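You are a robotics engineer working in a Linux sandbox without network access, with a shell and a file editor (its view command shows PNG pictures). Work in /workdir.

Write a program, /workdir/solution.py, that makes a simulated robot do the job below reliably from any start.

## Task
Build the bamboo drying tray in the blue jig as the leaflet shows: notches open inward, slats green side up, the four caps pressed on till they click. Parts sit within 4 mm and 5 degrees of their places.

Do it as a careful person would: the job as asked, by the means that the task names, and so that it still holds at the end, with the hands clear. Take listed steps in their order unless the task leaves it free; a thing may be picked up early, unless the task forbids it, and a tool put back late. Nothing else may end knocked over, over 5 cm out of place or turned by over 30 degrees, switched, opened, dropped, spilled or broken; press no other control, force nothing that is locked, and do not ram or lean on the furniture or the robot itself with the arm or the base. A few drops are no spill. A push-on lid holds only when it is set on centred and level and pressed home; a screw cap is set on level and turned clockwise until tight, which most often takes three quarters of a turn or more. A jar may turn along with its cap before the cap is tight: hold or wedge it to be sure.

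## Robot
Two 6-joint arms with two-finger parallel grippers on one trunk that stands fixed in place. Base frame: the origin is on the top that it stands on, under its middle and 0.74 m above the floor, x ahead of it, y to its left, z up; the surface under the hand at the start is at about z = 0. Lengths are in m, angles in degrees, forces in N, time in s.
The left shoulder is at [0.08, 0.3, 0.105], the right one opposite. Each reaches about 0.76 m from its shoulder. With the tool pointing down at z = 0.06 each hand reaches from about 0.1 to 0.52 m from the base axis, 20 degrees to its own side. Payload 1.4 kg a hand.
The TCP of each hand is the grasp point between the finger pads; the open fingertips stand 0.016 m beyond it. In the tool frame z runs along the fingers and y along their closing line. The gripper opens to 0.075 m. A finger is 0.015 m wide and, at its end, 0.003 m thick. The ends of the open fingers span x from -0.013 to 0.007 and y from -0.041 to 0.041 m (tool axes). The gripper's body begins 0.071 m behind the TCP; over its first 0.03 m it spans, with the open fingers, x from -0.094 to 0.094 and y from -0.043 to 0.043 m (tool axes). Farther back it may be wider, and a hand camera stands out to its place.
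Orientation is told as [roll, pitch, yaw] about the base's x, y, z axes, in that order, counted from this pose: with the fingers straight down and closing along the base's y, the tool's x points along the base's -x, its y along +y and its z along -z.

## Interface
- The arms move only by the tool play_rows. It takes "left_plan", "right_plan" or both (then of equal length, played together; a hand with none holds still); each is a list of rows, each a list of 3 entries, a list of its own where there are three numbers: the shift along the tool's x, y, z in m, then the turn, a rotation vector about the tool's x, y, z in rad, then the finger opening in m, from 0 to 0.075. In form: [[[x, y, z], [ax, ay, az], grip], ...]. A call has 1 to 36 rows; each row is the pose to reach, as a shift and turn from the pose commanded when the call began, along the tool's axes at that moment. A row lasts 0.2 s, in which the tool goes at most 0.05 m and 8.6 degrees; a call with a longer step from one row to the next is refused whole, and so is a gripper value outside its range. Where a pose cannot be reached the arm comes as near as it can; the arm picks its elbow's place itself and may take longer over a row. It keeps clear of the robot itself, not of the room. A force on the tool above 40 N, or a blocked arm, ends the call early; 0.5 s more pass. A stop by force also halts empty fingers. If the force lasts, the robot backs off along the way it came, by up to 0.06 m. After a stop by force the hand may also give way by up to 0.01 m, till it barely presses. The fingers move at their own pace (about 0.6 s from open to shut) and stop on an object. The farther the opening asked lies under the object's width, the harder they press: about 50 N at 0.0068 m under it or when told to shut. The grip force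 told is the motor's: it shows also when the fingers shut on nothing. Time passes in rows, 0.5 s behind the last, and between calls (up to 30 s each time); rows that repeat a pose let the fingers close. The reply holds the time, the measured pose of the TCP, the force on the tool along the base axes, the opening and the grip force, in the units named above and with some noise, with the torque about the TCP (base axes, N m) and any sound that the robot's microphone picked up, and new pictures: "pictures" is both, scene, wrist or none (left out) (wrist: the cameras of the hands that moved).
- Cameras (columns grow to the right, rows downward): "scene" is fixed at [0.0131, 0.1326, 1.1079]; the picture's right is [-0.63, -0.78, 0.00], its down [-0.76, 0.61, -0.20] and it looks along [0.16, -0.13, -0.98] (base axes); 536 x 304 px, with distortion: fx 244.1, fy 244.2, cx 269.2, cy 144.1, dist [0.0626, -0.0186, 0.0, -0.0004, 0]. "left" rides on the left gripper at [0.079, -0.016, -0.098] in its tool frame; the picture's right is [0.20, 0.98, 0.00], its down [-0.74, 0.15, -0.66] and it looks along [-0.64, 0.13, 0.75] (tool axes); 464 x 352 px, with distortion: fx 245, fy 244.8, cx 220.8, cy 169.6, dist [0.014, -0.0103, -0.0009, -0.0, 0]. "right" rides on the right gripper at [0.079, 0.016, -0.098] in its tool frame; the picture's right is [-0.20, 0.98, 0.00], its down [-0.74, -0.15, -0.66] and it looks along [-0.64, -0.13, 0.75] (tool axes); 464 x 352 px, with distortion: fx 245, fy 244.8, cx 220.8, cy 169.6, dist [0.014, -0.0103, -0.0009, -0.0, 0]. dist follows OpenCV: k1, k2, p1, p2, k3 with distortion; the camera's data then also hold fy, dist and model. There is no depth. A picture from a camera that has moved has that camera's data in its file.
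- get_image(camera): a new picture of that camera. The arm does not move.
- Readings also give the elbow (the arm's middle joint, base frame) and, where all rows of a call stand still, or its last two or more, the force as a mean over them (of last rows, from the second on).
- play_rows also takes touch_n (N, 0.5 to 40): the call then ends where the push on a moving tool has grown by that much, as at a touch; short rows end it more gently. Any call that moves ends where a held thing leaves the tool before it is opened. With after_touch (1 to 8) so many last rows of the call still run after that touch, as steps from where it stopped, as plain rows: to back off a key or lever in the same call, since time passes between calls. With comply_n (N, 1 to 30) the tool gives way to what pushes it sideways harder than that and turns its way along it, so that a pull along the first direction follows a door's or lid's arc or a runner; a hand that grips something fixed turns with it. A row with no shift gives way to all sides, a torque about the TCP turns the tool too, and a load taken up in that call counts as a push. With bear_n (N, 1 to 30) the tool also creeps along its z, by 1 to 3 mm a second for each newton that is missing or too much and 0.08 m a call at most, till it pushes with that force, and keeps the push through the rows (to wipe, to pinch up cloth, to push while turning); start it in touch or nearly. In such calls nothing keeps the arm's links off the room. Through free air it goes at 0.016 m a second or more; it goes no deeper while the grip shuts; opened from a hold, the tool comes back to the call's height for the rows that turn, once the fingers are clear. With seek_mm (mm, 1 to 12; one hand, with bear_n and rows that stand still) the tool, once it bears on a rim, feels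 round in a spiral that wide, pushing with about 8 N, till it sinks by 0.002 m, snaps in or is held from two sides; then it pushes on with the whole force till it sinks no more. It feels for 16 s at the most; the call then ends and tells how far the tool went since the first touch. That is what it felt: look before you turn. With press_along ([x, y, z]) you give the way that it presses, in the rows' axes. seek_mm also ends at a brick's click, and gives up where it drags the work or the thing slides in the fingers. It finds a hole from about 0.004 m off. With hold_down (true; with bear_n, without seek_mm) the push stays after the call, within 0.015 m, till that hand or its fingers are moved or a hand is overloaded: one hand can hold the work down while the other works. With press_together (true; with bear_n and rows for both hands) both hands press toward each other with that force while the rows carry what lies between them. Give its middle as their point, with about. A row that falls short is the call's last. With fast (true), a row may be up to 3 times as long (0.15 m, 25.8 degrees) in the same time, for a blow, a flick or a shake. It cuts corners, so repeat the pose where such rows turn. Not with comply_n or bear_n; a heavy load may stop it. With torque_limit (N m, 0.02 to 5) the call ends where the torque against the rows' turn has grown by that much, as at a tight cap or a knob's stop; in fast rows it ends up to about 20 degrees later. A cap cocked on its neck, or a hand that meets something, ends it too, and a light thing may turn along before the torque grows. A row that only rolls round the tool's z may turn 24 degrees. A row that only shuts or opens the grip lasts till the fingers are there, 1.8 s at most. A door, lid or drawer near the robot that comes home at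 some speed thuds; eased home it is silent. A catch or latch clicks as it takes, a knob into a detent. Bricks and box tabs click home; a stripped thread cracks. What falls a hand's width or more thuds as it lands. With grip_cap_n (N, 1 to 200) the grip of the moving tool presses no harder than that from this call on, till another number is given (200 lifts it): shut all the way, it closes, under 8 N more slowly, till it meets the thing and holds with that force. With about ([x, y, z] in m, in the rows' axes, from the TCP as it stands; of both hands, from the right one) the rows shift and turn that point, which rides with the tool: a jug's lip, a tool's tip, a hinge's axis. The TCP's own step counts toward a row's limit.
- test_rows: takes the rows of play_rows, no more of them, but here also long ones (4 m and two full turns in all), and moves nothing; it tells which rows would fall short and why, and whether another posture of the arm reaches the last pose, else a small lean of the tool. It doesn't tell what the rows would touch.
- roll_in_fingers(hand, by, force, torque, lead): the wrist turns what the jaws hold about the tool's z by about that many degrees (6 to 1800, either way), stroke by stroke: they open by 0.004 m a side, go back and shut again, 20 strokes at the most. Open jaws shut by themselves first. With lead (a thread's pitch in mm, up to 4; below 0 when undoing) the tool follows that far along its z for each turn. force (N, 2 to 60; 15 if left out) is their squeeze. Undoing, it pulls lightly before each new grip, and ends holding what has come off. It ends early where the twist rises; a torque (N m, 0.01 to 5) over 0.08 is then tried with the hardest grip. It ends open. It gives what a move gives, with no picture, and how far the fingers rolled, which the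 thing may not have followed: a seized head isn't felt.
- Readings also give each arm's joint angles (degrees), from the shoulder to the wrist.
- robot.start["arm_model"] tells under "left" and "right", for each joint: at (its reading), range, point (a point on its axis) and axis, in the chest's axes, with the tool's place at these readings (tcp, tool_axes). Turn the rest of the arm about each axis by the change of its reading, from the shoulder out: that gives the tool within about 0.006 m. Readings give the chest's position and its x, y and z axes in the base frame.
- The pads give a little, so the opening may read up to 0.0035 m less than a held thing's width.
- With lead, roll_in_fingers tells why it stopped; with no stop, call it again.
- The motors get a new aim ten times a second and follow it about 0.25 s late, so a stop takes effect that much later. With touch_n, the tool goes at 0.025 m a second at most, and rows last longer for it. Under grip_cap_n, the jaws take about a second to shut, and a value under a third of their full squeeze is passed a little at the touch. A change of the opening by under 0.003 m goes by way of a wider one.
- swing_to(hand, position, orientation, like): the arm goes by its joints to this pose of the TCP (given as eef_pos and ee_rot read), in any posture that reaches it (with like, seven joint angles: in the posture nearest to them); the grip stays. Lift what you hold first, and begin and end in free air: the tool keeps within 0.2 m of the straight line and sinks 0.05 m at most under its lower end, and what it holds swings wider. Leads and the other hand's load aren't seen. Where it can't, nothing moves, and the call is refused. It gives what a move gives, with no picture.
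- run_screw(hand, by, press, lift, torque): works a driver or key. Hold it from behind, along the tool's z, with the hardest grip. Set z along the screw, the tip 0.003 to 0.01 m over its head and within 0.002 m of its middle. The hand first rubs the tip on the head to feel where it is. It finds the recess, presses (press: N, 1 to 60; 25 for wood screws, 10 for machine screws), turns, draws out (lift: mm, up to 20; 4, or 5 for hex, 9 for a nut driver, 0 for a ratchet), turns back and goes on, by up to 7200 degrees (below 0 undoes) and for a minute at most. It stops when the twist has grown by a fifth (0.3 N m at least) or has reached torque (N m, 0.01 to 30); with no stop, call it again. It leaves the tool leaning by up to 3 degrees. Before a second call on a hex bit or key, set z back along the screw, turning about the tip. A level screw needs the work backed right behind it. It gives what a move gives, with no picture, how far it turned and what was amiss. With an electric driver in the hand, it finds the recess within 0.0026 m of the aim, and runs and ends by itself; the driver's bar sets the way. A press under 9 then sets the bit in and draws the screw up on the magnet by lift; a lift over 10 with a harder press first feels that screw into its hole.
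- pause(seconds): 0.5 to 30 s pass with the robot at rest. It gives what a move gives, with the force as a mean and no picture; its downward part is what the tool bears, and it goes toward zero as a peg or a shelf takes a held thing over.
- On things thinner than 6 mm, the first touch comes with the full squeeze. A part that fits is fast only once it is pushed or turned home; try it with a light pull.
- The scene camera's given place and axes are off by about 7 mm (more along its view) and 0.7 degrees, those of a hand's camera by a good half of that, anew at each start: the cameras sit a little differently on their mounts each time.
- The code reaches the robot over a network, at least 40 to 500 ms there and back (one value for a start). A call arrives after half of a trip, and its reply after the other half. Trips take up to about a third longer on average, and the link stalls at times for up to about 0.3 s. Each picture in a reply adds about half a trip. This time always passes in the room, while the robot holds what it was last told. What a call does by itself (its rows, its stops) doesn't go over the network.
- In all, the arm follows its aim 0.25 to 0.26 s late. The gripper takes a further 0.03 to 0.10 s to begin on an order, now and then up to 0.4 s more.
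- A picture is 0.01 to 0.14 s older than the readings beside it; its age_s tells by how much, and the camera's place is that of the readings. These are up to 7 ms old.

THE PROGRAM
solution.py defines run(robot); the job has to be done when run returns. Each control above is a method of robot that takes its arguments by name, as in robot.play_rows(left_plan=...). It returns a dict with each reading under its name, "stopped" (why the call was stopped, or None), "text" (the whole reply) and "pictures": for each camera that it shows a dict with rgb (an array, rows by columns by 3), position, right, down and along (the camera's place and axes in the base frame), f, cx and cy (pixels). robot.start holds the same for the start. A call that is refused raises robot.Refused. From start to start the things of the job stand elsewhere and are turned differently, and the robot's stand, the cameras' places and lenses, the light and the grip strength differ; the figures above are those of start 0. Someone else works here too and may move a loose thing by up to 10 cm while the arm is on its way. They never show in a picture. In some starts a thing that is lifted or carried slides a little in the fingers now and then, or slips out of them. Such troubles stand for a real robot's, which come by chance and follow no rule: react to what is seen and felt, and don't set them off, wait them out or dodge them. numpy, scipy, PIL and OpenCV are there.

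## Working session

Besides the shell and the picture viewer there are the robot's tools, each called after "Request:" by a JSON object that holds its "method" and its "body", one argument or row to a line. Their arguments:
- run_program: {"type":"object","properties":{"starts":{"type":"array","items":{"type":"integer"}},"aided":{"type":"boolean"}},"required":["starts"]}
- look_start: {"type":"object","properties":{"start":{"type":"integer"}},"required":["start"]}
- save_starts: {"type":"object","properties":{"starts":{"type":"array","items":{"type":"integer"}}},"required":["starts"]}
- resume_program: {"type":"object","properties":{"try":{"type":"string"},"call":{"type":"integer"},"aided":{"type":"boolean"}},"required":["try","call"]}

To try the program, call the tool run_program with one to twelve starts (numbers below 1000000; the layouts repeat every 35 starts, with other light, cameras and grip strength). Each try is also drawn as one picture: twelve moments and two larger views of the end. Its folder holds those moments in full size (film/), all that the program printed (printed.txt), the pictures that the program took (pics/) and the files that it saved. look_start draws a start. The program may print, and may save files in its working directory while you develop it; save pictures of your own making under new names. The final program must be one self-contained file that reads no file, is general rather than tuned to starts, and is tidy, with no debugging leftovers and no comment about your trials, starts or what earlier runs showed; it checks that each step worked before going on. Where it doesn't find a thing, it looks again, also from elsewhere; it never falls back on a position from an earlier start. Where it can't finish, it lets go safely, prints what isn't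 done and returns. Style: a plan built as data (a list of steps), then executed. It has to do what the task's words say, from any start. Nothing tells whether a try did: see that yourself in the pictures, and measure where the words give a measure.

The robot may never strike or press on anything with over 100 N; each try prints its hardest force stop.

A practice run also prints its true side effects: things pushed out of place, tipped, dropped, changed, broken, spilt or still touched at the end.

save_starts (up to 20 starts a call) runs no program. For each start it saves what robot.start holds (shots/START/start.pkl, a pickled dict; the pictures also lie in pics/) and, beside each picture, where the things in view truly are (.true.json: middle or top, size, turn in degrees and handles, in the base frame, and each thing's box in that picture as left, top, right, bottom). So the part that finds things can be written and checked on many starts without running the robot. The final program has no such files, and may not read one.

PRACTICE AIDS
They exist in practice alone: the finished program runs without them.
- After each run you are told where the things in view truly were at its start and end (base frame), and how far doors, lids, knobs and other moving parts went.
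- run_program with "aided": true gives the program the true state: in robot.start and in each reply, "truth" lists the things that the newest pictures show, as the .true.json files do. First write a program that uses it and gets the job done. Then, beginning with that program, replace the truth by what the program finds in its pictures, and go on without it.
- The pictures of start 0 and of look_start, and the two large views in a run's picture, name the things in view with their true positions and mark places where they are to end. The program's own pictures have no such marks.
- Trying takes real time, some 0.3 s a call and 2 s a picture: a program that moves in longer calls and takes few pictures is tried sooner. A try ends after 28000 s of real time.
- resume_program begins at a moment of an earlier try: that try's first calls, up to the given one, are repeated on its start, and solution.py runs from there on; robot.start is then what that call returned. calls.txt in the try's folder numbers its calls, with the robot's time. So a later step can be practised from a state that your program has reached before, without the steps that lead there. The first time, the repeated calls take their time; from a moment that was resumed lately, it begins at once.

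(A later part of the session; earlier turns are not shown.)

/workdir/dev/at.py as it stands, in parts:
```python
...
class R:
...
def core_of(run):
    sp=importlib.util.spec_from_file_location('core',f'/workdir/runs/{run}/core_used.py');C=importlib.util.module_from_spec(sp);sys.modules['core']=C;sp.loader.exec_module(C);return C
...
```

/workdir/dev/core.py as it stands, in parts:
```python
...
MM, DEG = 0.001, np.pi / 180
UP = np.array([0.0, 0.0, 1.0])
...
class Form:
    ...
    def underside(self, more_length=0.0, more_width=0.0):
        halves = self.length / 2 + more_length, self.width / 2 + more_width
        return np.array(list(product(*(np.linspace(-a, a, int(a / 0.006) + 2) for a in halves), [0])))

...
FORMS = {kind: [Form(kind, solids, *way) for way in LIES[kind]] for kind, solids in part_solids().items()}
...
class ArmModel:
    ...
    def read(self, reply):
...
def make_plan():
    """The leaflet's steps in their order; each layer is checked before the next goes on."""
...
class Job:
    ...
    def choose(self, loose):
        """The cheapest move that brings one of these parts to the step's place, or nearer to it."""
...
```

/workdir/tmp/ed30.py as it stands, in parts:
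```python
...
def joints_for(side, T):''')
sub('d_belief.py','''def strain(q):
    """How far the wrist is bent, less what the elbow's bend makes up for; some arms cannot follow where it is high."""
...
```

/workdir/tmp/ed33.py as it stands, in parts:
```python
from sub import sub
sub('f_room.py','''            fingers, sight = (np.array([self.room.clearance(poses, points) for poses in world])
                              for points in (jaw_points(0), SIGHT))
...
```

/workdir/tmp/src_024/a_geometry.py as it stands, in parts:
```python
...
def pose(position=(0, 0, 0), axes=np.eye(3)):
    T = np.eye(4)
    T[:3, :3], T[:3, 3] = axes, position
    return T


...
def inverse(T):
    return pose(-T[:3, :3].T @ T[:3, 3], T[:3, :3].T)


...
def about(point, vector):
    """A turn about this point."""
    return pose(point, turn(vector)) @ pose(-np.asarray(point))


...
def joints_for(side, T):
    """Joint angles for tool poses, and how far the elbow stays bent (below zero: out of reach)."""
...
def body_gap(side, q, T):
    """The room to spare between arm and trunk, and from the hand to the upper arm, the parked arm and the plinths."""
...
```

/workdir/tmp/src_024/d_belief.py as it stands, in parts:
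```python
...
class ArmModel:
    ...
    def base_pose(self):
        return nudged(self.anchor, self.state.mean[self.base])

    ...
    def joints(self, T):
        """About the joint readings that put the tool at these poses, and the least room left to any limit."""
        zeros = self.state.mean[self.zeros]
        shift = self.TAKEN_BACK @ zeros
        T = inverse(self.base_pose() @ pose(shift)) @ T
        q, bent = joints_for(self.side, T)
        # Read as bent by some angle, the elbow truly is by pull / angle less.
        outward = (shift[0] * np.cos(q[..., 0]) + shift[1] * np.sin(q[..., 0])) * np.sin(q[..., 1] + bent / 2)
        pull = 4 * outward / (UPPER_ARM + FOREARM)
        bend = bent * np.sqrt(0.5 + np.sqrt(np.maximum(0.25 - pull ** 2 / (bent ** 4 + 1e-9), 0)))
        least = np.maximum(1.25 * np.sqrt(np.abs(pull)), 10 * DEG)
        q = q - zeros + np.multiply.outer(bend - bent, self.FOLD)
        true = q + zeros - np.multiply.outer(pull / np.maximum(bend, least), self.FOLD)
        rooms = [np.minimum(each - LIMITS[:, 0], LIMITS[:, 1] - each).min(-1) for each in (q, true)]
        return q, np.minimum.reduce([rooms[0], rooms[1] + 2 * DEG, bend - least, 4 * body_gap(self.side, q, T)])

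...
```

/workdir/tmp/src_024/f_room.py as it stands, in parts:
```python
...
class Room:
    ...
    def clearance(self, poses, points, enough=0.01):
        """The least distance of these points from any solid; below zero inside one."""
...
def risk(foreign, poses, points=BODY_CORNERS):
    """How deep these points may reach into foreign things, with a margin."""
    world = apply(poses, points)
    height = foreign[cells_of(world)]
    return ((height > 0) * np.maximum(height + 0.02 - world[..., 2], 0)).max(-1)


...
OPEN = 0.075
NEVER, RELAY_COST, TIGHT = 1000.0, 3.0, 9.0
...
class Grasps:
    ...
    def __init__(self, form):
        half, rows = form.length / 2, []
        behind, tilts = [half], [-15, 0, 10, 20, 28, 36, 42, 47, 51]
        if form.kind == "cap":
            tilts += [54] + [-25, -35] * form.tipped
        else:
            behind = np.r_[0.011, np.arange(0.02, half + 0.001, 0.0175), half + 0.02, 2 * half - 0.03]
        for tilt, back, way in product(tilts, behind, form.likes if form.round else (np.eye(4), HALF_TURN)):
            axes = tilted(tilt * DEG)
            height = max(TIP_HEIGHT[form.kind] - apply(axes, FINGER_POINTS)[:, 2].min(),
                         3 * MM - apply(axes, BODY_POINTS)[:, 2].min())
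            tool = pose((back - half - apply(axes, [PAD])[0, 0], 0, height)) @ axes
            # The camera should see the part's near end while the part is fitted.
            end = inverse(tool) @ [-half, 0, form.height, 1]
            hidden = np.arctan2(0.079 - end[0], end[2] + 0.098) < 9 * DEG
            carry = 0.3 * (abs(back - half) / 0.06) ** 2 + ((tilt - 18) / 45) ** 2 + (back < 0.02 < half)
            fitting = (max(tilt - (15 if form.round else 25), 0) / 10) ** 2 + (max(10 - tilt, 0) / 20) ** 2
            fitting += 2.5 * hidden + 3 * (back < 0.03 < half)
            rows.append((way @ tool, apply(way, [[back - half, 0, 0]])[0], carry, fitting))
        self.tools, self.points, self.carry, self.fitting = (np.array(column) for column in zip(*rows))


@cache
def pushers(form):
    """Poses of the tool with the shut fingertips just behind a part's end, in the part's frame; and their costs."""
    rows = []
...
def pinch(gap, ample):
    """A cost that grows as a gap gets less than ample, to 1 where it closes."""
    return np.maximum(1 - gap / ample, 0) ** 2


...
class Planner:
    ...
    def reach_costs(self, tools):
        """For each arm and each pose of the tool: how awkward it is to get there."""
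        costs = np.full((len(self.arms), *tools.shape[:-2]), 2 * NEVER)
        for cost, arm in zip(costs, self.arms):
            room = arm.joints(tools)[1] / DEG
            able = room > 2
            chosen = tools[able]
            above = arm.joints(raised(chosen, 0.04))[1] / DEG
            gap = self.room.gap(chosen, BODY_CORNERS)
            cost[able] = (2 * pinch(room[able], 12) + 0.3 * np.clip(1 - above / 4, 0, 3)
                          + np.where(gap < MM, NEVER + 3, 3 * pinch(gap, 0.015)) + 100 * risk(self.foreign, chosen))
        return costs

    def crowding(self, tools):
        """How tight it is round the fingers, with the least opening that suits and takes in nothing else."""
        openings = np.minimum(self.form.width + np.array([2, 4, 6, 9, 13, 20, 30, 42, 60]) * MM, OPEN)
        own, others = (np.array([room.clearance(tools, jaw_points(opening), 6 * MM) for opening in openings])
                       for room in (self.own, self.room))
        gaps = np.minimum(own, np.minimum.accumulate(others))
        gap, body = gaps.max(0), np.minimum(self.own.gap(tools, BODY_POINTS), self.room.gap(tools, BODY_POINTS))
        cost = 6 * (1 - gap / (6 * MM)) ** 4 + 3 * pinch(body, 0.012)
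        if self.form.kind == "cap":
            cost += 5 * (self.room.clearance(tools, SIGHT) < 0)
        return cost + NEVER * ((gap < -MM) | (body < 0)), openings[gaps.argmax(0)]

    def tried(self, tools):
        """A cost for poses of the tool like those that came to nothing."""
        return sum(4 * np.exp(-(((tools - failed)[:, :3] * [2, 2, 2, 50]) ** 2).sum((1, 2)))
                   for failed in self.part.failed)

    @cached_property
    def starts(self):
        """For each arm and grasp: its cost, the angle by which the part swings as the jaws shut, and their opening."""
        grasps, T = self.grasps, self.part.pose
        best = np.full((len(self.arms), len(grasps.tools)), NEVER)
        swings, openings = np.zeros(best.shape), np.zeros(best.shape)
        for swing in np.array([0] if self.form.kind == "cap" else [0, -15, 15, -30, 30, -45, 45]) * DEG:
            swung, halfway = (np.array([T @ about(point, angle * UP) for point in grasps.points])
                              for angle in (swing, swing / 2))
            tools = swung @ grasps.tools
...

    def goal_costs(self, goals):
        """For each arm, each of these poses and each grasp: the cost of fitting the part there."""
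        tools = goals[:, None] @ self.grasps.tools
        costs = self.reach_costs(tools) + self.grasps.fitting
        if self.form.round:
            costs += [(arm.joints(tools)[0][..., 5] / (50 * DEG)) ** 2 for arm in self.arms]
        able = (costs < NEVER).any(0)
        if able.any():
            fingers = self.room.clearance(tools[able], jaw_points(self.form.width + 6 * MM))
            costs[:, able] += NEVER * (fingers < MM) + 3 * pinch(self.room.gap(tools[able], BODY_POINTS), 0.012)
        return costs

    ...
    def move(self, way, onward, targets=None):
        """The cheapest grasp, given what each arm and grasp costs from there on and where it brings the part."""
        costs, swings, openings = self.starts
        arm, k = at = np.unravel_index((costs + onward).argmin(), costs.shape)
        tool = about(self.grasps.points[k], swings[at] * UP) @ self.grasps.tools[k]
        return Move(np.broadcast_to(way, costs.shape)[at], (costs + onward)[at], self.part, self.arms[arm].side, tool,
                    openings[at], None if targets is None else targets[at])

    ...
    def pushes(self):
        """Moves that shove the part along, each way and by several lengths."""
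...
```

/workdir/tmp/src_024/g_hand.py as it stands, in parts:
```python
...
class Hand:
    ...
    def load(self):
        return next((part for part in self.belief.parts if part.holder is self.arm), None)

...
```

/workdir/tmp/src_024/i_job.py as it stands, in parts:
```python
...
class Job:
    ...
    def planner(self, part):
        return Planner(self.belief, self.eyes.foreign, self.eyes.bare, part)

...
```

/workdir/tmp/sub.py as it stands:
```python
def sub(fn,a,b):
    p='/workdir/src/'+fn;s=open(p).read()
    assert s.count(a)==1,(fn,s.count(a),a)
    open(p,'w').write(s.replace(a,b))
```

```bash
cd /workdir/dev; cat > p1.py <<'EOF'
from at import *
C=core_of('025_start133');r=R('025_start133',0,0)
class U(pickle.Unpickler):
    def persistent_load(s,i): return r if i=='R' else C.FORMS[i[0]][i[1]]
job=U(open(glob.glob('/workdir/runs/025_start133/ckpt_15*')[0],'rb')).load()
globals().update({k:v for k,v in vars(C).items() if not k.startswith('__')})
np.set_printoptions(suppress=True,precision=1,linewidth=160)
part=[p for p in job.belief.parts if p.kind=='slat' and not p.slot][0];P=job.planner(part)
for arm in P.arms:
    print(arm.side,'zeros',job.belief.state.mean[arm.zeros]/DEG,'part in base',(inverse(arm.base_pose())@part.pose)[:3,3]*1000)
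def why(tools,label):
  for arm in P.arms:
    q,room=arm.joints(tools);room=room/DEG
    Tb=inverse(arm.base_pose())@tools;bg=body_gap(arm.side,q,Tb)
    gap=P.room.gap(tools,BODY_CORNERS);rk=risk(P.foreign,tools)
    for k in np.argsort(-room)[:5]:
        print(label,arm.side,'room %.1f'%room[k],'q',q[k]/DEG,'bodygap %.0f gap %.0f risk %.0f'%(bg[k]*1000,gap[k]*1000,rk[k]*1000),'tcp',Tb[k,:3,3]*1000,'tilt %.0f'%np.degrees(np.arccos(-tools[k,2,2])))
G=P.grasps
for sw in (0,-30,30,-45,45):
    why(np.array([part.pose@about(p,sw*DEG*UP) for p in G.points])@G.tools,f'sw{sw}')
b,c=pushers(part.form)
why(np.vstack([part.pose@w@b for w in (np.eye(4),HALF_TURN)]),'push')
print([round(m.cost,1) for m in P.pushes()])
EOF
python3 p1.py; python3 - <<'EOF'
import pickle,glob
for f in sorted(glob.glob('/workdir/tmp/*.pkl')):
    try:
        d=pickle.load(open(f,'rb'))
        if isinstance(d,dict) and any(isinstance(k,tuple) and k[0]==28 for k in d): print(f,{k:round(float(v),1) for k,v in d.items() if k[0]==28})
    except Exception as e: pass
EOF
ls ../runs | grep -E "start(28|63|98|133)$"
```

```text
left zeros [-0.1  0.6 -0.1  3.4  0.4  1.3] part in base [129.1 280.7   0.5]
right zeros [-0.1  0.6  0.4 -0.1  2.4  0.4] part in base [123.4 280.4   3.4]
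sw0 left room -5.8 q [-64.9 -19.7 150.3  59.7   4.8  23.1] bodygap -13 gap -28 risk 0 tcp [129.5 257.8  18.3] tilt 15
sw0 left room -5.8 q [-61.7 -31.2 151.8  56.1  -1.4  26.8] bodygap -13 gap -49 risk 0 tcp [129.6 232.2  17.3] tilt 0
sw0 left room -6.6 q [-69.  -12.7 145.6  57.7   3.8  19.2] bodygap -15 gap -28 risk 0 tcp [129.6 229.8  18.3] tilt 15
sw0 left room -6.9 q [ 63.8 -22.1 151.6  60.5  -5.9 -27.2] bodygap -21 gap -112 risk 0 tcp [129.3 331.5  18.4] tilt 15
sw0 left room -8.0 q [-53.1 -43.5 154.9  57.3  -7.2  34.8] bodygap -24 gap -65 risk 0 tcp [129.6 233.7  18.2] tilt 10
sw0 right room -4.1 q [81.4 31.8 95.4 10.3  4.7 -6.3] bodygap -17 gap 7 risk 0 tcp [124.3 207.7  20.7] tilt 42
sw0 right room -4.1 q [ 81.1  29.5 102.2   0.7   5.4  -5.9] bodygap -17 gap 8 risk 0 tcp [124.3 207.2  20.1] tilt 47
sw0 right room -4.1 q [ 80.9  28.2 107.2  -7.    5.9  -5.4] bodygap -17 gap 3 risk 0 tcp [124.3 206.7  19.7] tilt 51
sw0 right room -4.1 q [81.3 31.2 99.5  1.8  5.3 -5.7] bodygap -17 gap -27 risk 0 tcp [124.2 216.2  20.2] tilt 47
sw0 right room -4.1 q [ 81.1  29.9 104.6  -6.    5.8  -5.3] bodygap -17 gap -29 risk 0 tcp [124.2 215.7  19.7] tilt 51
sw-30 left room -5.9 q [ -48.1  -38.7  153.4   65.4    8.3 -109.8] bodygap -14 gap -15 risk 0 tcp [129.1 212.7  18.2] tilt 10
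sw-30 left room -6.1 q [-83.9 -19.4 149.7  58.2   7.2  33.9] bodygap -13 gap -25 risk 0 tcp [128.2 230.2  18.3] tilt 15
sw-30 left room -6.2 q [ -61.2  -33.8  151.7   69.5   15.6 -124.2] bodygap -14 gap -16 risk 0 tcp [128.3 220.4  18.6] tilt 20
sw-30 left room -6.5 q [-70.4 -35.8 153.6  58.8  -1.5  48.1] bodygap -19 gap -84 risk 0 tcp [129.3 232.2  17.3] tilt 0
sw-30 left room -6.5 q [-29.8 -41.3 155.7  62.8  -0.9 -91.3] bodygap -18 gap -14 risk 0 tcp [129.8 214.1  17.3] tilt 0
sw-30 right room -6.7 q [ 86.   37.   83.   25.9 -15.9  21.4] bodygap -29 gap -22 risk 0 tcp [121.8 209.1  21.2] tilt 36
sw-30 right room -7.8 q [ 86.9  33.4  91.9  15.1 -18.7  20.7] bodygap -34 gap -24 risk 0 tcp [121.4 208.5  20.7] tilt 42
sw-30 right room -7.9 q [ 87.   35.3  88.8  16.4 -18.7  20.8] bodygap -34 gap -24 risk 0 tcp [121.4 217.5  20.7] tilt 42
sw-30 right room -8.6 q [ 86.   39.1  79.7  27.3 -15.9  21.5] bodygap -31 gap -30 risk 0 tcp [121.8 218.1  21.2] tilt 36
sw-30 right room -8.8 q [ 87.8  31.2  98.5   6.1 -21.   19.9] bodygap -38 gap -27 risk 0 tcp [121.1 208.   20.2] tilt 47
sw30 left room -8.6 q [-34.7 -23.4 152.7  61.5   5.3  23.2] bodygap -24 gap -112 risk 0 tcp [130.8 301.2  18.3] tilt 15
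sw30 left room -8.7 q [-40.7 -20.1 150.8  60.5   3.7  17.4] bodygap -29 gap -112 risk 0 tcp [130.9 283.7  18.3] tilt 15
sw30 left room -9.7 q [-27.6 -26.5 154.3  62.2   7.1  30.1] bodygap -28 gap -112 risk 0 tcp [130.8 318.7  18.3] tilt 15
sw30 left room -9.8 q [-14.9 -30.5 156.   62.5   9.9  42.7] bodygap -29 gap -112 risk 0 tcp [130.7 345.2  18.4] tilt 15
sw30 left room -10.0 q [-19.4 -29.3 155.5  62.6   8.9  38.1] bodygap -30 gap -112 risk 0 tcp [130.7 336.2  18.4] tilt 15
sw30 right room -3.3 q [ 74.3  34.   95.8   8.5  32.8 -32.7] bodygap -13 gap -15 risk 0 tcp [127.6 207.6  19.6] tilt 51
sw30 right room -3.4 q [ 75.2  35.2  91.2  15.4  30.  -34. ] bodygap -14 gap -6 risk 0 tcp [127.4 208.   20.1] tilt 47
sw30 right room -4.2 q [ 74.6  35.7  93.    9.5  32.6 -32.4] bodygap -13 gap -15 risk 0 tcp [127.5 216.6  19.6] tilt 51
sw30 right room -4.7 q [ 76.4  37.2  85.1  23.8  26.5 -35.3] bodygap -14 gap 6 risk 0 tcp [127.1 208.5  20.6] tilt 42
sw30 right room -5.3 q [ 75.5  36.9  88.3  16.5  29.8 -33.8] bodygap -17 gap -6 risk 0 tcp [127.3 217.   20.1] tilt 47
sw-45 left room -5.3 q [-10.5 -26.1 153.8  58.1 -12.9 -56. ] bodygap -9 gap 16 risk 0 tcp [131.6 215.6  18.2] tilt 15
sw-45 left room -5.5 q [ -6.3 -26.1 153.9  59.  -12.1 -51.8] bodygap -11 gap 16 risk 0 tcp [131.6 224.6  18.2] tilt 15
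sw-45 left room -5.7 q [-30.6 -37.4 154.4  60.1  -0.9 -77.1] bodygap -13 gap -14 risk 0 tcp [129.9 214.   17.3] tilt 0
sw-45 left room -6.0 q [-47.7 -38.7 153.4  62.8   8.8 -94.2] bodygap -13 gap -15 risk 0 tcp [128.9 212.9  18.2] tilt 10
sw-45 left room -6.2 q [ -64.5  -34.2  151.7   66.2   17.3 -112.1] bodygap -13 gap -16 risk 0 tcp [127.8 211.8  18.6] tilt 20
sw-45 right room -8.8 q [ 87.7  40.3  76.7  34.1 -24.5  36.6] bodygap -38 gap -22 risk 0 tcp [120.8 209.9  21.2] tilt 36
sw-45 right room -10.1 q [ 87.8  42.5  72.9  35.7 -24.5  36.6] bodygap -39 gap -22 risk 0 tcp [120.8 218.9  21.2] tilt 36
sw-45 right room -10.2 q [ 85.8  46.2  64.   47.  -18.8  37. ] bodygap -38 gap -19 risk 0 tcp [121.6 210.7  21.5] tilt 28
sw-45 right room -10.5 q [ 89.2  37.   84.8  24.5 -28.8  35.8] bodygap -46 gap -24 risk 0 tcp [120.3 209.4  20.7] tilt 42
sw-45 right room -10.5 q [ 89.2  39.   81.4  25.9 -28.8  35.8] bodygap -46 gap -24 risk 0 tcp [120.2 218.4  20.8] tilt 42
sw45 left room -7.6 q [ -6.2 -25.1 153.6  60.7   8.8  36.3] bodygap -20 gap -112 risk 0 tcp [131.3 345.7  18.4] tilt 15
sw45 left room -7.9 q [-10.4 -24.4 153.3  60.9   7.9  32.2] bodygap -21 gap -112 risk 0 tcp [131.3 336.7  18.4] tilt 15
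sw45 left room -7.9 q [-18.1 -22.7 152.4  61.    6.   24.6] bodygap -21 gap -112 risk 0 tcp [131.4 319.2  18.3] tilt 15
sw45 left room -8.4 q [-25.2 -20.6 151.2  60.7   4.1  17.7] bodygap -31 gap -112 risk 0 tcp [131.4 301.7  18.3] tilt 15
sw45 left room -10.2 q [ 11.  -41.9 155.8  63.3  -0.1  54.5] bodygap -33 gap -114 risk 0 tcp [129.6 347.3  17.4] tilt 0
sw45 right room -4.5 q [ 72.2  40.5  82.7  26.5  42.7 -50.9] bodygap -13 gap -51 risk 0 tcp [129.  208.7  19.6] tilt 51
sw45 right room -5.4 q [ 73.3  41.5  78.8  32.   39.1 -51.9] bodygap -17 gap -41 risk 0 tcp [128.7 209.   20. ] tilt 47
sw45 right room -6.5 q [ 72.6  42.3  79.6  27.6  42.6 -50.4] bodygap -22 gap -20 risk 0 tcp [128.9 217.7  19.6] tilt 51
sw45 right room -6.6 q [ 74.7  43.2  73.6  38.5  34.6 -52.7] bodygap -22 gap -28 risk 0 tcp [128.3 209.4  20.6] tilt 42
sw45 right room -7.4 q [ 73.6  43.4  75.5  33.2  39.  -51.5] bodygap -26 gap -10 risk 0 tcp [128.6 218.   20.1] tilt 47
push left room -4.7 q [-65.1 -32.7 150.9  62.6 -10.5 113.8] bodygap -7 gap -6 risk 0 tcp [133.8 192.6  18.6] tilt 10
push left room -4.9 q [-79.9 -37.  153.8  59.6  -1.6  98.5] bodygap -15 gap -14 risk 0 tcp [132.9 192.6  17.7] tilt 0
push left room -5.0 q [-44.9 -23.8 148.2  52.5  -1.2 -46.4] bodygap -8 gap 43 risk 0 tcp [132.4 192.6  17.7] tilt 0
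push left room -5.1 q [-66.5 -38.1 153.   53.6  16.9 -66.9] bodygap -8 gap 12 risk 0 tcp [131.8 192.6  19. ] tilt 20
push left room -5.2 q [-54.4 -32.4 151.   52.5   6.8 -55.6] bodygap -9 gap 35 risk 0 tcp [131.6 192.6  18.6] tilt 10
push right room -2.9 q [ 80.4  27.  102.9   7.7   5.4  -7.1] bodygap -9 gap 8 risk 0 tcp [127.4 182.2  21. ] tilt 42
push right room -2.9 q [80.8 30.4 94.4 18.7  4.4 -7.5] bodygap -9 gap 7 risk 0 tcp [127.4 183.   21.5] tilt 36
push right room -3.0 q [81.2 36.2 81.9 33.4  3.1 -8. ] bodygap -9 gap 4 risk 0 tcp [127.4 183.5  21.8] tilt 28
push right room -3.5 q [ 80.8  26.9 103.1   7.6   5.1  -6.8] bodygap -11 gap 8 risk 0 tcp [124.4 182.2  21.1] tilt 42
push right room -3.6 q [81.2 30.3 94.6 18.6  4.2 -7.2] bodygap -12 gap 7 risk 0 tcp [124.4 183.   21.5] tilt 36
[np.float64(4002.9), np.float64(4002.7), np.float64(4002.5), np.float64(4002.2), np.float64(4031.3), np.float64(4031.1), np.float64(4030.9), np.float64(4030.6)]
/workdir/tmp/ma.pkl {(28, 0, 'batten', (0.48, -0.02)): 0.0, (28, 1, 'batten', (0.54, 0.02)): 0.2, (28, 8, 'slat', (0.66, 0.3)): 4.5, (28, 10, 'slat', (0.47, 0.26)): 0.0, (28, 11, 'slat', (0.53, 0.29)): 0.0, (28, 15, 'cap', (0.6, 0.04)): 0.2, (28, 16, 'cap', (0.61, -0.11)): 0.2, (28, 17, 'cap', (0.61, -0.01)): 0.4}
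/workdir/tmp/mb.pkl {(28, 0, 'batten', (0.48, -0.02)): 0.0, (28, 1, 'batten', (0.54, 0.02)): 0.2, (28, 8, 'slat', (0.66, 0.3)): 4.5, (28, 10, 'slat', (0.47, 0.26)): 0.0, (28, 11, 'slat', (0.53, 0.29)): 0.0, (28, 15, 'cap', (0.6, 0.04)): 0.2, (28, 16, 'cap', (0.61, -0.11)): 0.2, (28, 17, 'cap', (0.61, -0.01)): 0.4}
/workdir/tmp/mc.pkl {(28, 0, 'batten', (0.48, -0.02)): 0.0, (28, 1, 'batten', (0.54, 0.02)): 0.3, (28, 8, 'slat', (0.66, 0.3)): 4.5, (28, 10, 'slat', (0.47, 0.26)): 0.0, (28, 11, 'slat', (0.53, 0.29)): 0.1, (28, 15, 'cap', (0.6, 0.04)): 0.2, (28, 16, 'cap', (0.61, -0.11)): 0.2, (28, 17, 'cap', (0.61, -0.01)): 0.4}
/workdir/tmp/n.pkl {(28, 3, 'rail', (0.37, -0.25)): 0.0, (28, 4, 'slat', (0.13, 0.07)): 0.2, (28, 5, 'slat', (0.27, 0.25)): 0.0, (28, 6, 'slat', (0.32, 0.25)): 0.0, (28, 7, 'slat', (0.13, 0.28)): 1000.0, (28, 12, 'slat', (0.36, 0.29)): 0.0, (28, 13, 'strip', (0.36, -0.31)): 0.0, (28, 14, 'strip', (0.35, -0.35)): 0.0}
/workdir/tmp/o.pkl {(28, 3, 'rail', (0.37, -0.25)): 0.0, (28, 4, 'slat', (0.13, 0.07)): 0.1, (28, 5, 'slat', (0.27, 0.25)): 0.0, (28, 6, 'slat', (0.32, 0.25)): 0.0, (28, 7, 'slat', (0.13, 0.28)): 1000.0, (28, 12, 'slat', (0.36, 0.29)): 0.0, (28, 13, 'strip', (0.36, -0.31)): 0.0, (28, 14, 'strip', (0.35, -0.35)): 0.0}
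025_start133
```

View /workdir/runs/025_start133/film.png

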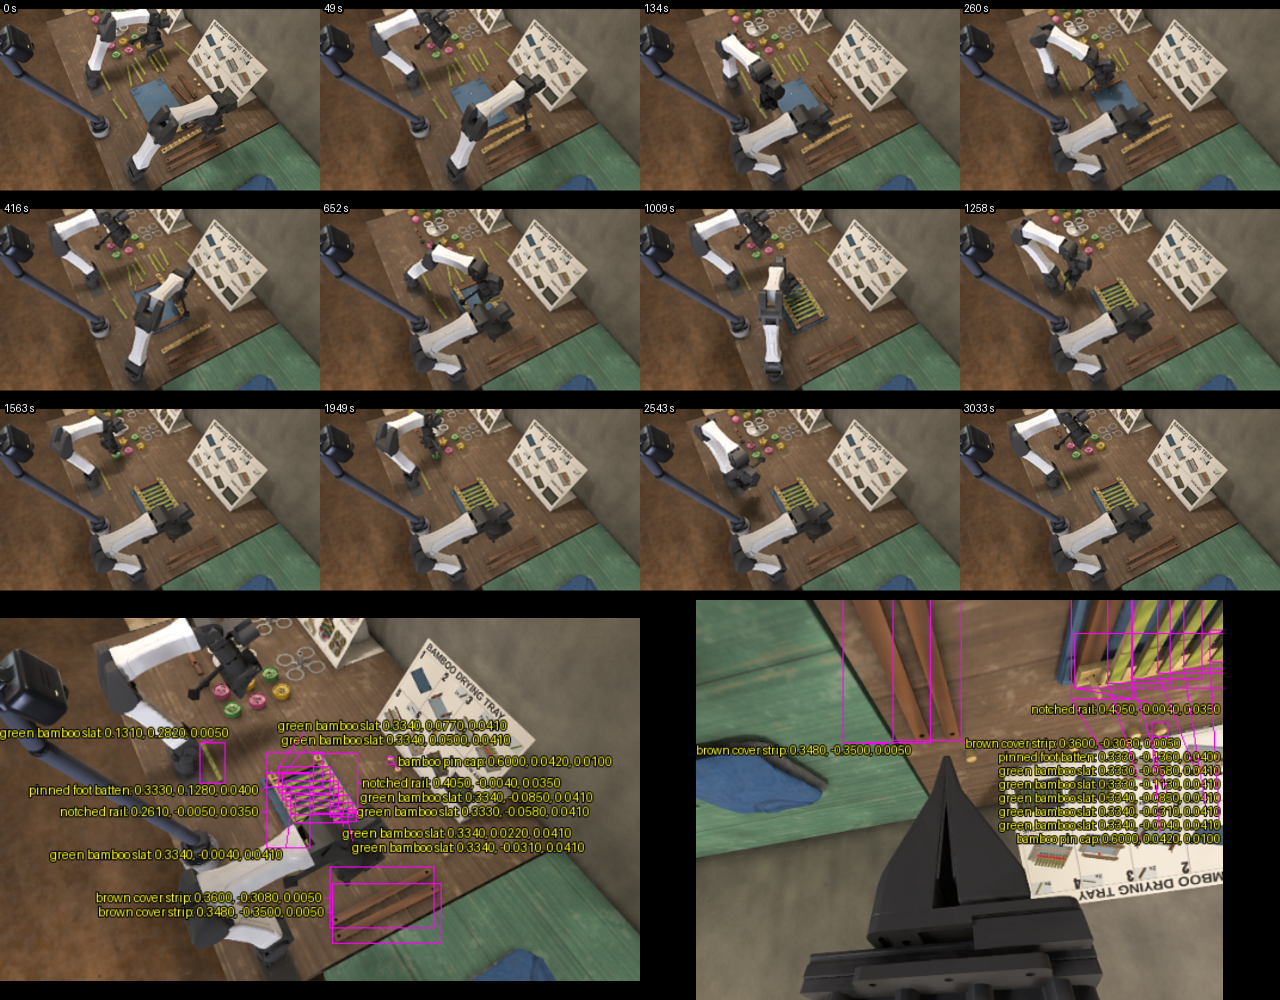

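```bash
cd /workdir/tmp; cat > ed34.py <<'EOF'
from sub import sub
s=open('../src/f_room.py').read()
a=s.index('    @cached_property\n    def starts(self):');b=s.index('    def goal_costs(self, goals):')
sub('f_room.py',s[a:b],'''    def catches(self, swing, aside):
        """For each arm and grasp: the cost and the opening, if the shutting jaws swing the part and draw it aside."""
        grasps, T = self.grasps, self.part.pose
        drawn, halfway = (T @ grasps.drawn(share * swing, share * aside) for share in (1, 0.5))
        tools = drawn @ grasps.tools
        cost = self.reach_costs(tools) + grasps.carry + self.tried(tools)
        cost += (2.5 + abs(swing) / (20 * DEG)) * bool(swing or aside) + 50 * abs(aside)
        able, opening = (cost < NEVER).any(0), np.zeros(len(tools))
        if able.any():
            crowding, opening[able] = self.crowding(tools[able])
            outline = self.form.underside() + 5 * MM * UP
            for poses in (drawn[able], halfway[able]) * bool(swing or aside):
                crowding += 4 * ((self.room.clearance(poses, outline) < MM) | (risk(self.foreign, poses, outline) > 0))
            cost[:, able] += crowding
        return cost, opening

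    @cached_property
    def starts(self):
        """For each arm and grasp: its cost, how the part swings and slides as the jaws shut, and their opening."""
        best = np.full((len(self.arms), len(self.grasps.tools)), NEVER)
        swings, asides, openings = np.zeros((3, *best.shape))
        for aside in (0, -0.018, 0.018, -0.026, 0.026):
            for swing in np.array([0] if self.form.kind == "cap" else [0, -15, 15, -30, 30, -45, 45]) * DEG:
                cost, opening = self.catches(swing, aside)
                best, swings, asides, openings = (np.where(cost < best, new, old) for new, old in
                                                  ((cost, best), (swing, swings), (aside, asides), (opening, openings)))
            if best.min() < (TIGHT if aside else 2 * TIGHT):
                break
        return best, swings, asides, openings

''')
sub('f_room.py','''        self.tools, self.points, self.carry, self.fitting = (np.array(column) for column in zip(*rows))
''','''        self.tools, self.points, self.carry, self.fitting = (np.array(column) for column in zip(*rows))

    def drawn(self, swing, aside):
        """For each grasp: the part's pose, in its own frame, once it is swung about the pads and drawn aside."""
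        return pose((0, aside, 0)) @ np.array([about(point, swing * UP) for point in self.points])
''')
sub('f_room.py','''        costs, swings, openings = self.starts
''','''        costs, swings, asides, openings = self.starts
''')
sub('f_room.py','''        tool = about(self.grasps.points[k], swings[at] * UP) @ self.grasps.tools[k]
''','''        tool = self.grasps.drawn(swings[at], asides[at])[k] @ self.grasps.tools[k]
''')
EOF
python3 ed34.py; cd ..; python3 dev/make.py; cd dev; cat > p2.py <<'EOF'
from at import *
import core as C,time
r=R('025_start133',0,0)
class U(pickle.Unpickler):
    def persistent_load(s,i): return r if i=='R' else C.FORMS[i[0]][i[1]]
job=U(open(glob.glob('/workdir/runs/025_start133/ckpt_15*')[0],'rb')).load()
from core import *
np.set_printoptions(suppress=True,precision=1,linewidth=160)
part=[p for p in job.belief.parts if p.kind=='slat' and not p.slot][0];t=time.time();P=job.planner(part)
c,sw,a,o=P.starts;print('t',time.time()-t)
for i in np.argsort(c,axis=None)[:8]:
    at_=np.unravel_index(i,c.shape);arm=P.arms[at_[0]];T=part.pose@P.grasps.drawn(sw[at_],a[at_])[at_[1]]@P.grasps.tools[at_[1]];q,room=arm.joints(T)
    print(arm.side,'%.1f'%c[at_],round(sw[at_]/DEG),a[at_],o[at_],'room %.1f'%(room/DEG),q/DEG,(inverse(arm.base_pose())@T)[:3,3]*1000,'tilt %.0f'%np.degrees(np.arccos(-T[2,2])))
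job.step=make_plan()[15];t=time.time();m=job.choose([part]);print(m.way,m.side,m.cost,m.opening,time.time()-t)
EOF
python3 p2.py
```

```text
t 0.15693211555480957
left 1000.0 0 0.0 0.0 room -11.4 [  3.1 -53.2 162.   69.2 -15.2 -88.3] [129.6 216.5  18.2] tilt 15
left 1000.0 0 0.0 0.0 room -14.2 [-33.8 -44.4 160.4  69.7  11.4  53.9] [129.3 344.8  18.4] tilt 15
left 1000.0 0 0.0 0.0 room -12.3 [ 11.7 -51.5 161.7  70.1 -14.8 -79.4] [129.6 225.5  18.3] tilt 15
left 1000.0 0 0.0 0.0 room -14.3 [-39.4 -41.8 159.7  68.8  10.4  48.3] [129.3 335.8  18.4] tilt 15
left 1000.0 0 0.0 0.0 room -13.7 [ 26.9 -47.3 161.   70.3 -13.2 -63.9] [129.5 243.   18.3] tilt 15
left 1000.0 0 0.0 0.0 room -13.8 [-48.1 -36.7 158.2  66.7   8.7  39.5] [129.4 318.3  18.4] tilt 15
left 1000.0 0 0.0 0.0 room -14.3 [ 38.9 -42.4 159.9  69.  -11.2 -51.8] [129.5 260.5  18.3] tilt 15
left 1000.0 0 0.0 0.0 room -12.2 [-54.7 -31.5 156.3  64.4   7.2  33.1] [129.4 300.8  18.4] tilt 15
fit left 1000.0 0.0 0.3340449333190918
```

```bash
cd /workdir/dev; cat >> p2.py <<'EOF'
G=P.grasps
rows=[]
for aside in (-0.026,-0.018,0.018,0.026):
  for sw in (0,-15,15,-30,30,-45,45):
    tools=part.pose@G.drawn(sw*DEG,aside)@G.tools;cr,op=P.crowding(tools)
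    for arm in P.arms:
        q,room=arm.joints(tools);room=room/DEG;Tb=inverse(arm.base_pose())@tools;bg=body_gap(arm.side,q,Tb);gap=P.room.gap(tools,BODY_CORNERS)
        for k in np.argsort(-room)[:3]: rows.append((room[k],arm.side,aside,sw,'room %.1f'%room[k],q[k]/DEG,'bg %.0f gap %.0f crowd %.1f op %.3f'%(bg[k]*1000,gap[k]*1000,cr[k],op[k]),Tb[k,:3,3]*1000,'tilt %.0f'%np.degrees(np.arccos(-tools[k,2,2]))))
for side in SHOULDER:
  for r_ in sorted([x for x in rows if x[1]==side],key=lambda x:-x[0])[:10]: print(*r_[1:])
EOF
python3 p2.py | tail -20
```

```text
left -0.026 -45 room 0.6 [ -8.6 -18.4 149.6  55.  -12.6 -54.2] bg 16 gap 31 crowd 0.0 op 0.015 [157.6 215.7  17.6] tilt 15
left -0.026 -15 room -0.0 [-67.6 -13.8 146.2  56.2   7.6  35.2] bg 14 gap 31 crowd 0.3 op 0.015 [154.8 230.   17.7] tilt 15
left -0.026 -45 room -0.1 [ -5.2 -18.4 149.7  55.7 -11.9 -50.7] bg 13 gap 31 crowd 0.0 op 0.015 [157.6 224.7  17.7] tilt 15
left -0.026 -30 room -0.2 [ -52.8  -28.2  149.2   63.9   17.  -115.5] bg 9 gap 12 crowd 0.0 op 0.015 [154.3 211.4  18.1] tilt 20
left -0.026 -45 room -0.4 [ -64.5  -26.7  149.3   64.1   24.8 -113.2] bg 7 gap 8 crowd 0.4 op 0.015 [152.9 211.   18.1] tilt 28
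left -0.026 0 room -1.1 [-52.2 -26.8 149.9  53.8  -1.3  36.3] bg 7 gap 42 crowd 0.0 op 0.015 [155.5 232.2  16.7] tilt 0
left -0.018 -45 room -1.2 [ -9.1 -20.7 151.   55.8 -12.6 -54.7] bg 9 gap 31 crowd 8.5 op 0.015 [149.6 215.7  17.8] tilt 15
left -0.026 0 room -1.3 [-61.  -10.1 143.7  56.4   5.8  26.9] bg 8 gap 31 crowd 0.0 op 0.015 [155.6 229.9  17.7] tilt 15
left -0.026 -30 room -1.4 [ -38.6  -33.3  151.4   60.4    8.8 -100.2] bg 5 gap 26 crowd 0.0 op 0.015 [155.1 212.8  17.6] tilt 10
left -0.026 0 room -1.5 [-56.  -16.5 148.3  57.5   7.   31.8] bg 5 gap 31 crowd 0.0 op 0.015 [155.5 257.9  17.7] tilt 15
right -0.018 0 room -0.1 [ 78.5  28.9 106.2  -6.4   7.8  -7. ] bg 1 gap 3 crowd 1.9 op 0.073 [142.2 206.8  19.2] tilt 51
right -0.026 0 room -0.2 [ 77.4  29.3 105.7  -6.1   8.6  -7.7] bg 6 gap 3 crowd 1.6 op 0.015 [150.2 206.9  19.1] tilt 51
right -0.018 15 room -0.7 [ 74.9  31.  102.   -0.9  21.8 -19.8] bg 3 gap 3 crowd 1.6 op 0.073 [144.  207.1  19.2] tilt 51
right -0.026 15 room -0.7 [ 73.9  31.5 101.2  -0.2  22.6 -20.5] bg 3 gap -9 crowd 1009.0 op 0.015 [152.  207.1  19. ] tilt 51
right -0.026 -15 room -1.1 [ 81.2  28.8 106.3  -6.7  -6.    4.3] bg -5 gap 3 crowd 1.6 op 0.015 [148.5 207.1  19.1] tilt 51
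right -0.018 0 room -1.4 [ 78.7  30.2 101.2   1.4   7.1  -7.5] bg 0 gap 13 crowd 0.3 op 0.073 [142.3 207.3  19.7] tilt 47
right -0.026 0 room -1.4 [ 77.7  30.6 100.6   1.7   7.9  -8.2] bg 0 gap 13 crowd 0.0 op 0.015 [150.3 207.3  19.6] tilt 47
right -0.026 -15 room -1.9 [ 81.1  30.2 101.2   1.   -5.5   4.4] bg -4 gap 13 crowd 0.0 op 0.015 [148.6 207.5  19.6] tilt 47
right -0.018 15 room -1.9 [ 75.6  32.3  97.1   6.7  20.  -20.9] bg -2 gap 13 crowd 0.1 op 0.073 [143.9 207.5  19.7] tilt 47
right -0.026 15 room -1.9 [ 74.6  32.8  96.3   7.3  20.7 -21.7] bg -2 gap 1 crowd 2.7 op 0.015 [151.9 207.5  19.5] tilt 47
```

```bash
cd /workdir/tmp; cat > ed35.py <<'EOF'
from sub import sub
sub('f_room.py','''    def crowding(self, tools):
        """How tight it is round the fingers, with the least opening that suits and takes in nothing else."""
        openings = np.minimum(self.form.width + np.array([2, 4, 6, 9, 13, 20, 30, 42, 60]) * MM, OPEN)
''','''    def crowding(self, tools, span):
        """How tight it is round the fingers, with the least opening that takes in this span and nothing else."""
        openings = np.minimum(span + np.array([2, 4, 6, 9, 13, 20, 30, 42, 60]) * MM, OPEN)
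''')
sub('f_room.py','self.crowding(tools[able])','self.crowding(tools[able], self.form.width + 2 * abs(aside))')
sub('d_belief.py','''        shift = self.TAKEN_BACK @ zeros
        T = inverse(self.base_pose() @ pose(shift)) @ T
        q, bent = joints_for(self.side, T)
''','''        shift, T = self.TAKEN_BACK @ zeros, inverse(self.base_pose()) @ T
        q, bent = joints_for(self.side, pose(-shift) @ T)
''')
EOF
python3 ed35.py; cd ..; python3 dev/make.py; cd dev; sed -i 's/P.crowding(tools)/P.crowding(tools,.013+2*abs(aside))/' p2.py; python3 p2.py
```

```text
t 0.15775418281555176
left 8.3 -15 -0.026 0.075 room 3.2 [-67.6 -13.8 146.2  56.2   7.6  35.2] [154.8 230.   17.7] tilt 15
left 1000.0 0 0.0 0.0 room -8.9 [  3.1 -53.2 162.   69.2 -15.2 -88.3] [129.6 216.5  18.2] tilt 15
left 1000.0 0 0.0 0.0 room -9.6 [ 11.7 -51.5 161.7  70.1 -14.8 -79.4] [129.6 225.5  18.3] tilt 15
left 1000.0 0 0.0 0.0 room -11.2 [-33.8 -44.4 160.4  69.7  11.4  53.9] [129.3 344.8  18.4] tilt 15
left 1000.0 0 0.0 0.0 room -10.7 [ 26.9 -47.3 161.   70.3 -13.2 -63.9] [129.5 243.   18.3] tilt 15
left 1000.0 0 0.0 0.0 room -10.6 [-48.1 -36.7 158.2  66.7   8.7  39.5] [129.4 318.3  18.4] tilt 15
left 1000.0 0 0.0 0.0 room -11.1 [ 38.9 -42.4 159.9  69.  -11.2 -51.8] [129.5 260.5  18.3] tilt 15
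left 1000.0 0 0.0 0.0 room -11.2 [-39.4 -41.8 159.7  68.8  10.4  48.3] [129.3 335.8  18.4] tilt 15
lay left 11.337357191557748 0.075 0.8313028812408447
left -0.026 -45 room 3.7 [ -8.6 -18.4 149.6  55.  -12.6 -54.2] bg 16 gap 31 crowd 1041.0 op 0.074 [157.6 215.7  17.6] tilt 15
left -0.026 -15 room 3.2 [-67.6 -13.8 146.2  56.2   7.6  35.2] bg 14 gap 31 crowd 1.9 op 0.075 [154.8 230.   17.7] tilt 15
left -0.026 -45 room 2.9 [ -5.2 -18.4 149.7  55.7 -11.9 -50.7] bg 13 gap 31 crowd 1041.0 op 0.074 [157.6 224.7  17.7] tilt 15
left -0.026 -30 room 2.1 [ -52.8  -28.2  149.2   63.9   17.  -115.5] bg 9 gap 12 crowd 1025.9 op 0.075 [154.3 211.4  18.1] tilt 20
left -0.018 -45 room 2.0 [ -9.1 -20.7 151.   55.8 -12.6 -54.7] bg 9 gap 31 crowd 1036.1 op 0.075 [149.6 215.7  17.8] tilt 15
left -0.026 0 room 1.9 [-61.  -10.1 143.7  56.4   5.8  26.9] bg 8 gap 31 crowd 0.0 op 0.075 [155.6 229.9  17.7] tilt 15
left -0.026 -45 room 1.9 [-24.6 -30.  151.5  55.7  -0.8 -71.1] bg 8 gap 42 crowd 1044.5 op 0.075 [155.9 214.1  16.7] tilt 0
left -0.026 0 room 1.5 [-52.2 -26.8 149.9  53.8  -1.3  36.3] bg 7 gap 42 crowd 0.0 op 0.075 [155.5 232.2  16.7] tilt 0
left -0.018 -15 room 1.3 [-70.2 -14.4 146.7  56.7   7.   32.6] bg 6 gap 16 crowd 1026.6 op 0.058 [146.8 230.   17.9] tilt 15
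left -0.026 45 room 1.3 [ -5.1 -17.7 149.3  57.3   9.1  37.4] bg 6 gap 31 crowd 1041.0 op 0.075 [157.3 345.7  17.8] tilt 15
right -0.026 0 room 1.3 [ 77.4  29.3 105.7  -6.1   8.6  -7.7] bg 6 gap 3 crowd 1.6 op 0.075 [150.2 206.9  19.1] tilt 51
right -0.026 15 room 0.8 [ 73.9  31.5 101.2  -0.2  22.6 -20.5] bg 3 gap -9 crowd 1009.5 op 0.075 [152.  207.1  19. ] tilt 51
right -0.018 15 room 0.7 [ 74.9  31.  102.   -0.9  21.8 -19.8] bg 3 gap 3 crowd 1.6 op 0.069 [144.  207.1  19.2] tilt 51
right -0.018 0 room 0.3 [ 78.5  28.9 106.2  -6.4   7.8  -7. ] bg 1 gap 3 crowd 1.6 op 0.062 [142.2 206.8  19.2] tilt 51
right -0.018 0 room 0.0 [ 78.7  30.2 101.2   1.4   7.1  -7.5] bg 0 gap 13 crowd 0.0 op 0.062 [142.3 207.3  19.7] tilt 47
right -0.026 0 room 0.0 [ 77.7  30.6 100.6   1.7   7.9  -8.2] bg 0 gap 13 crowd 0.0 op 0.075 [150.3 207.3  19.6] tilt 47
right -0.018 15 room -0.5 [ 75.6  32.3  97.1   6.7  20.  -20.9] bg -2 gap 13 crowd 0.0 op 0.069 [143.9 207.5  19.7] tilt 47
right -0.026 15 room -0.5 [ 74.6  32.8  96.3   7.3  20.7 -21.7] bg -2 gap 1 crowd 3.3 op 0.075 [151.9 207.5  19.5] tilt 47
right -0.018 30 room -0.7 [ 72.1  35.2  93.6  10.7  34.2 -34.7] bg -3 gap -28 crowd 1034.2 op 0.075 [145.6 207.7  19.2] tilt 51
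right -0.026 30 room -0.7 [ 71.1  35.8  92.5  11.8  34.8 -35.7] bg -3 gap -41 crowd 1059.1 op 0.075 [153.6 207.8  19. ] tilt 51
```

```bash
cd /workdir/tmp; cat > ed36.py <<'EOF'
from sub import sub
sub('f_room.py','''            able = room > 2
''','''            able = room > 1
''')
sub('f_room.py','''            cost[able] = (2 * pinch(room[able], 12) + 0.3 * np.clip(1 - above / 4, 0, 3)
''','''            cost[able] = (2 * pinch(room[able], 12) + 5 * (room[able] < 2) + 0.3 * np.clip(1 - above / 4, 0, 3)
''')
sub('f_room.py','''        behind, tilts = [half], [-15, 0, 10, 20, 28, 36, 42, 47, 51]
        if form.kind == "cap":
            tilts += [54] + [-25, -35] * form.tipped
        else:
''','''        behind, tilts = [half], [-15, 0, 10, 20, 28, 36, 42, 47, 51]
        if form.kind == "cap":
            tilts += [54] + [-25, -35] * form.tipped
        else:
            tilts += [-28] * (form.kind == "slat")
''')
EOF
python3 ed36.py; cd ..; python3 dev/make.py; cd dev; python3 p2.py | head -10; (Z=3.4,0 timeout 300 python3 fake.py 28 > ../tmp/f28a.txt 2>&1 &  Z=-6,4 timeout 300 python3 fake.py 28 > ../tmp/f28b.txt 2>&1; wait); cd ..; for f in tmp/f28a.txt tmp/f28b.txt; do echo == $f; grep -E "While|!!|push|Not done|calls|Error|slat at x = \+0.000, y = \+0.(108|081)" $f | cut -c1-200 | tail -12; done
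```

```text
t 0.2874171733856201
left 6.4 0 -0.026 0.075 room 2.5 [-65.6   4.3 137.9  60.2   9.7  20.8] [155.6 228.   17.7] tilt 28
left 8.3 -15 -0.026 0.075 room 3.2 [-67.6 -13.8 146.2  56.2   7.6  35.2] [154.8 230.   17.7] tilt 15
left 10.7 0 -0.026 0.075 room 1.5 [-52.2 -26.8 149.9  53.8  -1.3  36.3] [155.5 232.2  16.7] tilt 0
left 11.1 0 -0.026 0.075 room 1.1 [-56.  -16.5 148.3  57.5   7.   31.8] [155.5 257.9  17.7] tilt 15
left 11.5 0 -0.026 0.075 room 1.6 [-62.   -1.2 143.6  59.4  11.3  24.1] [155.5 256.   17.7] tilt 28
left 11.6 0 -0.026 0.075 room 1.7 [ 61.1  -3.1 145.2  59.3 -12.6 -27.9] [155.3 333.4  17.8] tilt 28
right 16.0 0 -0.026 0.075 room 1.3 [ 77.4  29.3 105.7  -6.1   8.6  -7.7] [150.2 206.9  19.1] tilt 51
left 19.3 -15 -0.026 0.075 room 1.1 [ 46.1  -4.5 146.8  59.4 -12.8 -27.9] [156.6 305.2  17.7] tilt 28
lay left 9.401190019289102 0.075 1.137786865234375
== tmp/f28a.txt
!! true limit [-27.  19.  96.  91.   3.   6.]
!! true limit [-24.  19.  96.  91.   2.   4.]
!! true limit [-21.  19.  96.  91.   1.   1.]
!! true limit [-18.  19.  96.  91.  -1.  -2.]
!! true limit [-14.  19.  96.  91.  -2.  -4.]
!! true limit [-11.  18.  97.  91.  -4.  -7.]
!! true limit [ -8.  18.  97.  91.  -5. -10.]
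!! true limit [ -5.  17.  98.  91.  -6. -12.]
!! true limit [ -2.  17.  98.  91.  -8. -15.]
!! true limit [  0.  16.  99.  91.  -8. -16.]
234 14 84 | fit the slat at x = +0.000, y = +0.108 of the jig: fit left cost 0.0 form 0 tilt 20 at -0.026 opening 0.026 from [ 0.177  0.32  -0.   ]
calls 383 pics 236 simtime 1638.5999999999976 cpu 119.85696792602539
== tmp/f28b.txt
211 12 74 | fit the slat at x = +0.000, y = +0.081 of the jig: lay left cost 11.1 form 0 tilt 15 at -0.051 opening 0.075 from [-0.207  0.294  0.   ]
220 13 76 | fit the slat at x = +0.000, y = +0.081 of the jig: fit left cost 0.0 form 0 tilt 20 at -0.026 opening 0.026 from [ 0.03   0.362 -0.   ]
234 14 80 | fit the slat at x = +0.000, y = +0.108 of the jig: lay left cost 15.1 form 0 tilt 51 at 0.010 opening 0.073 from [ 0.324  0.308 -0.   ]
243 15 82 | fit the slat at x = +0.000, y = +0.108 of the jig: fit left cost 0.0 form 0 tilt 20 at 0.026 opening 0.026 from [0.148 0.142 0.   ]
calls 385 pics 242 simtime 1618.999999999998 cpu 117.50470471382141
```

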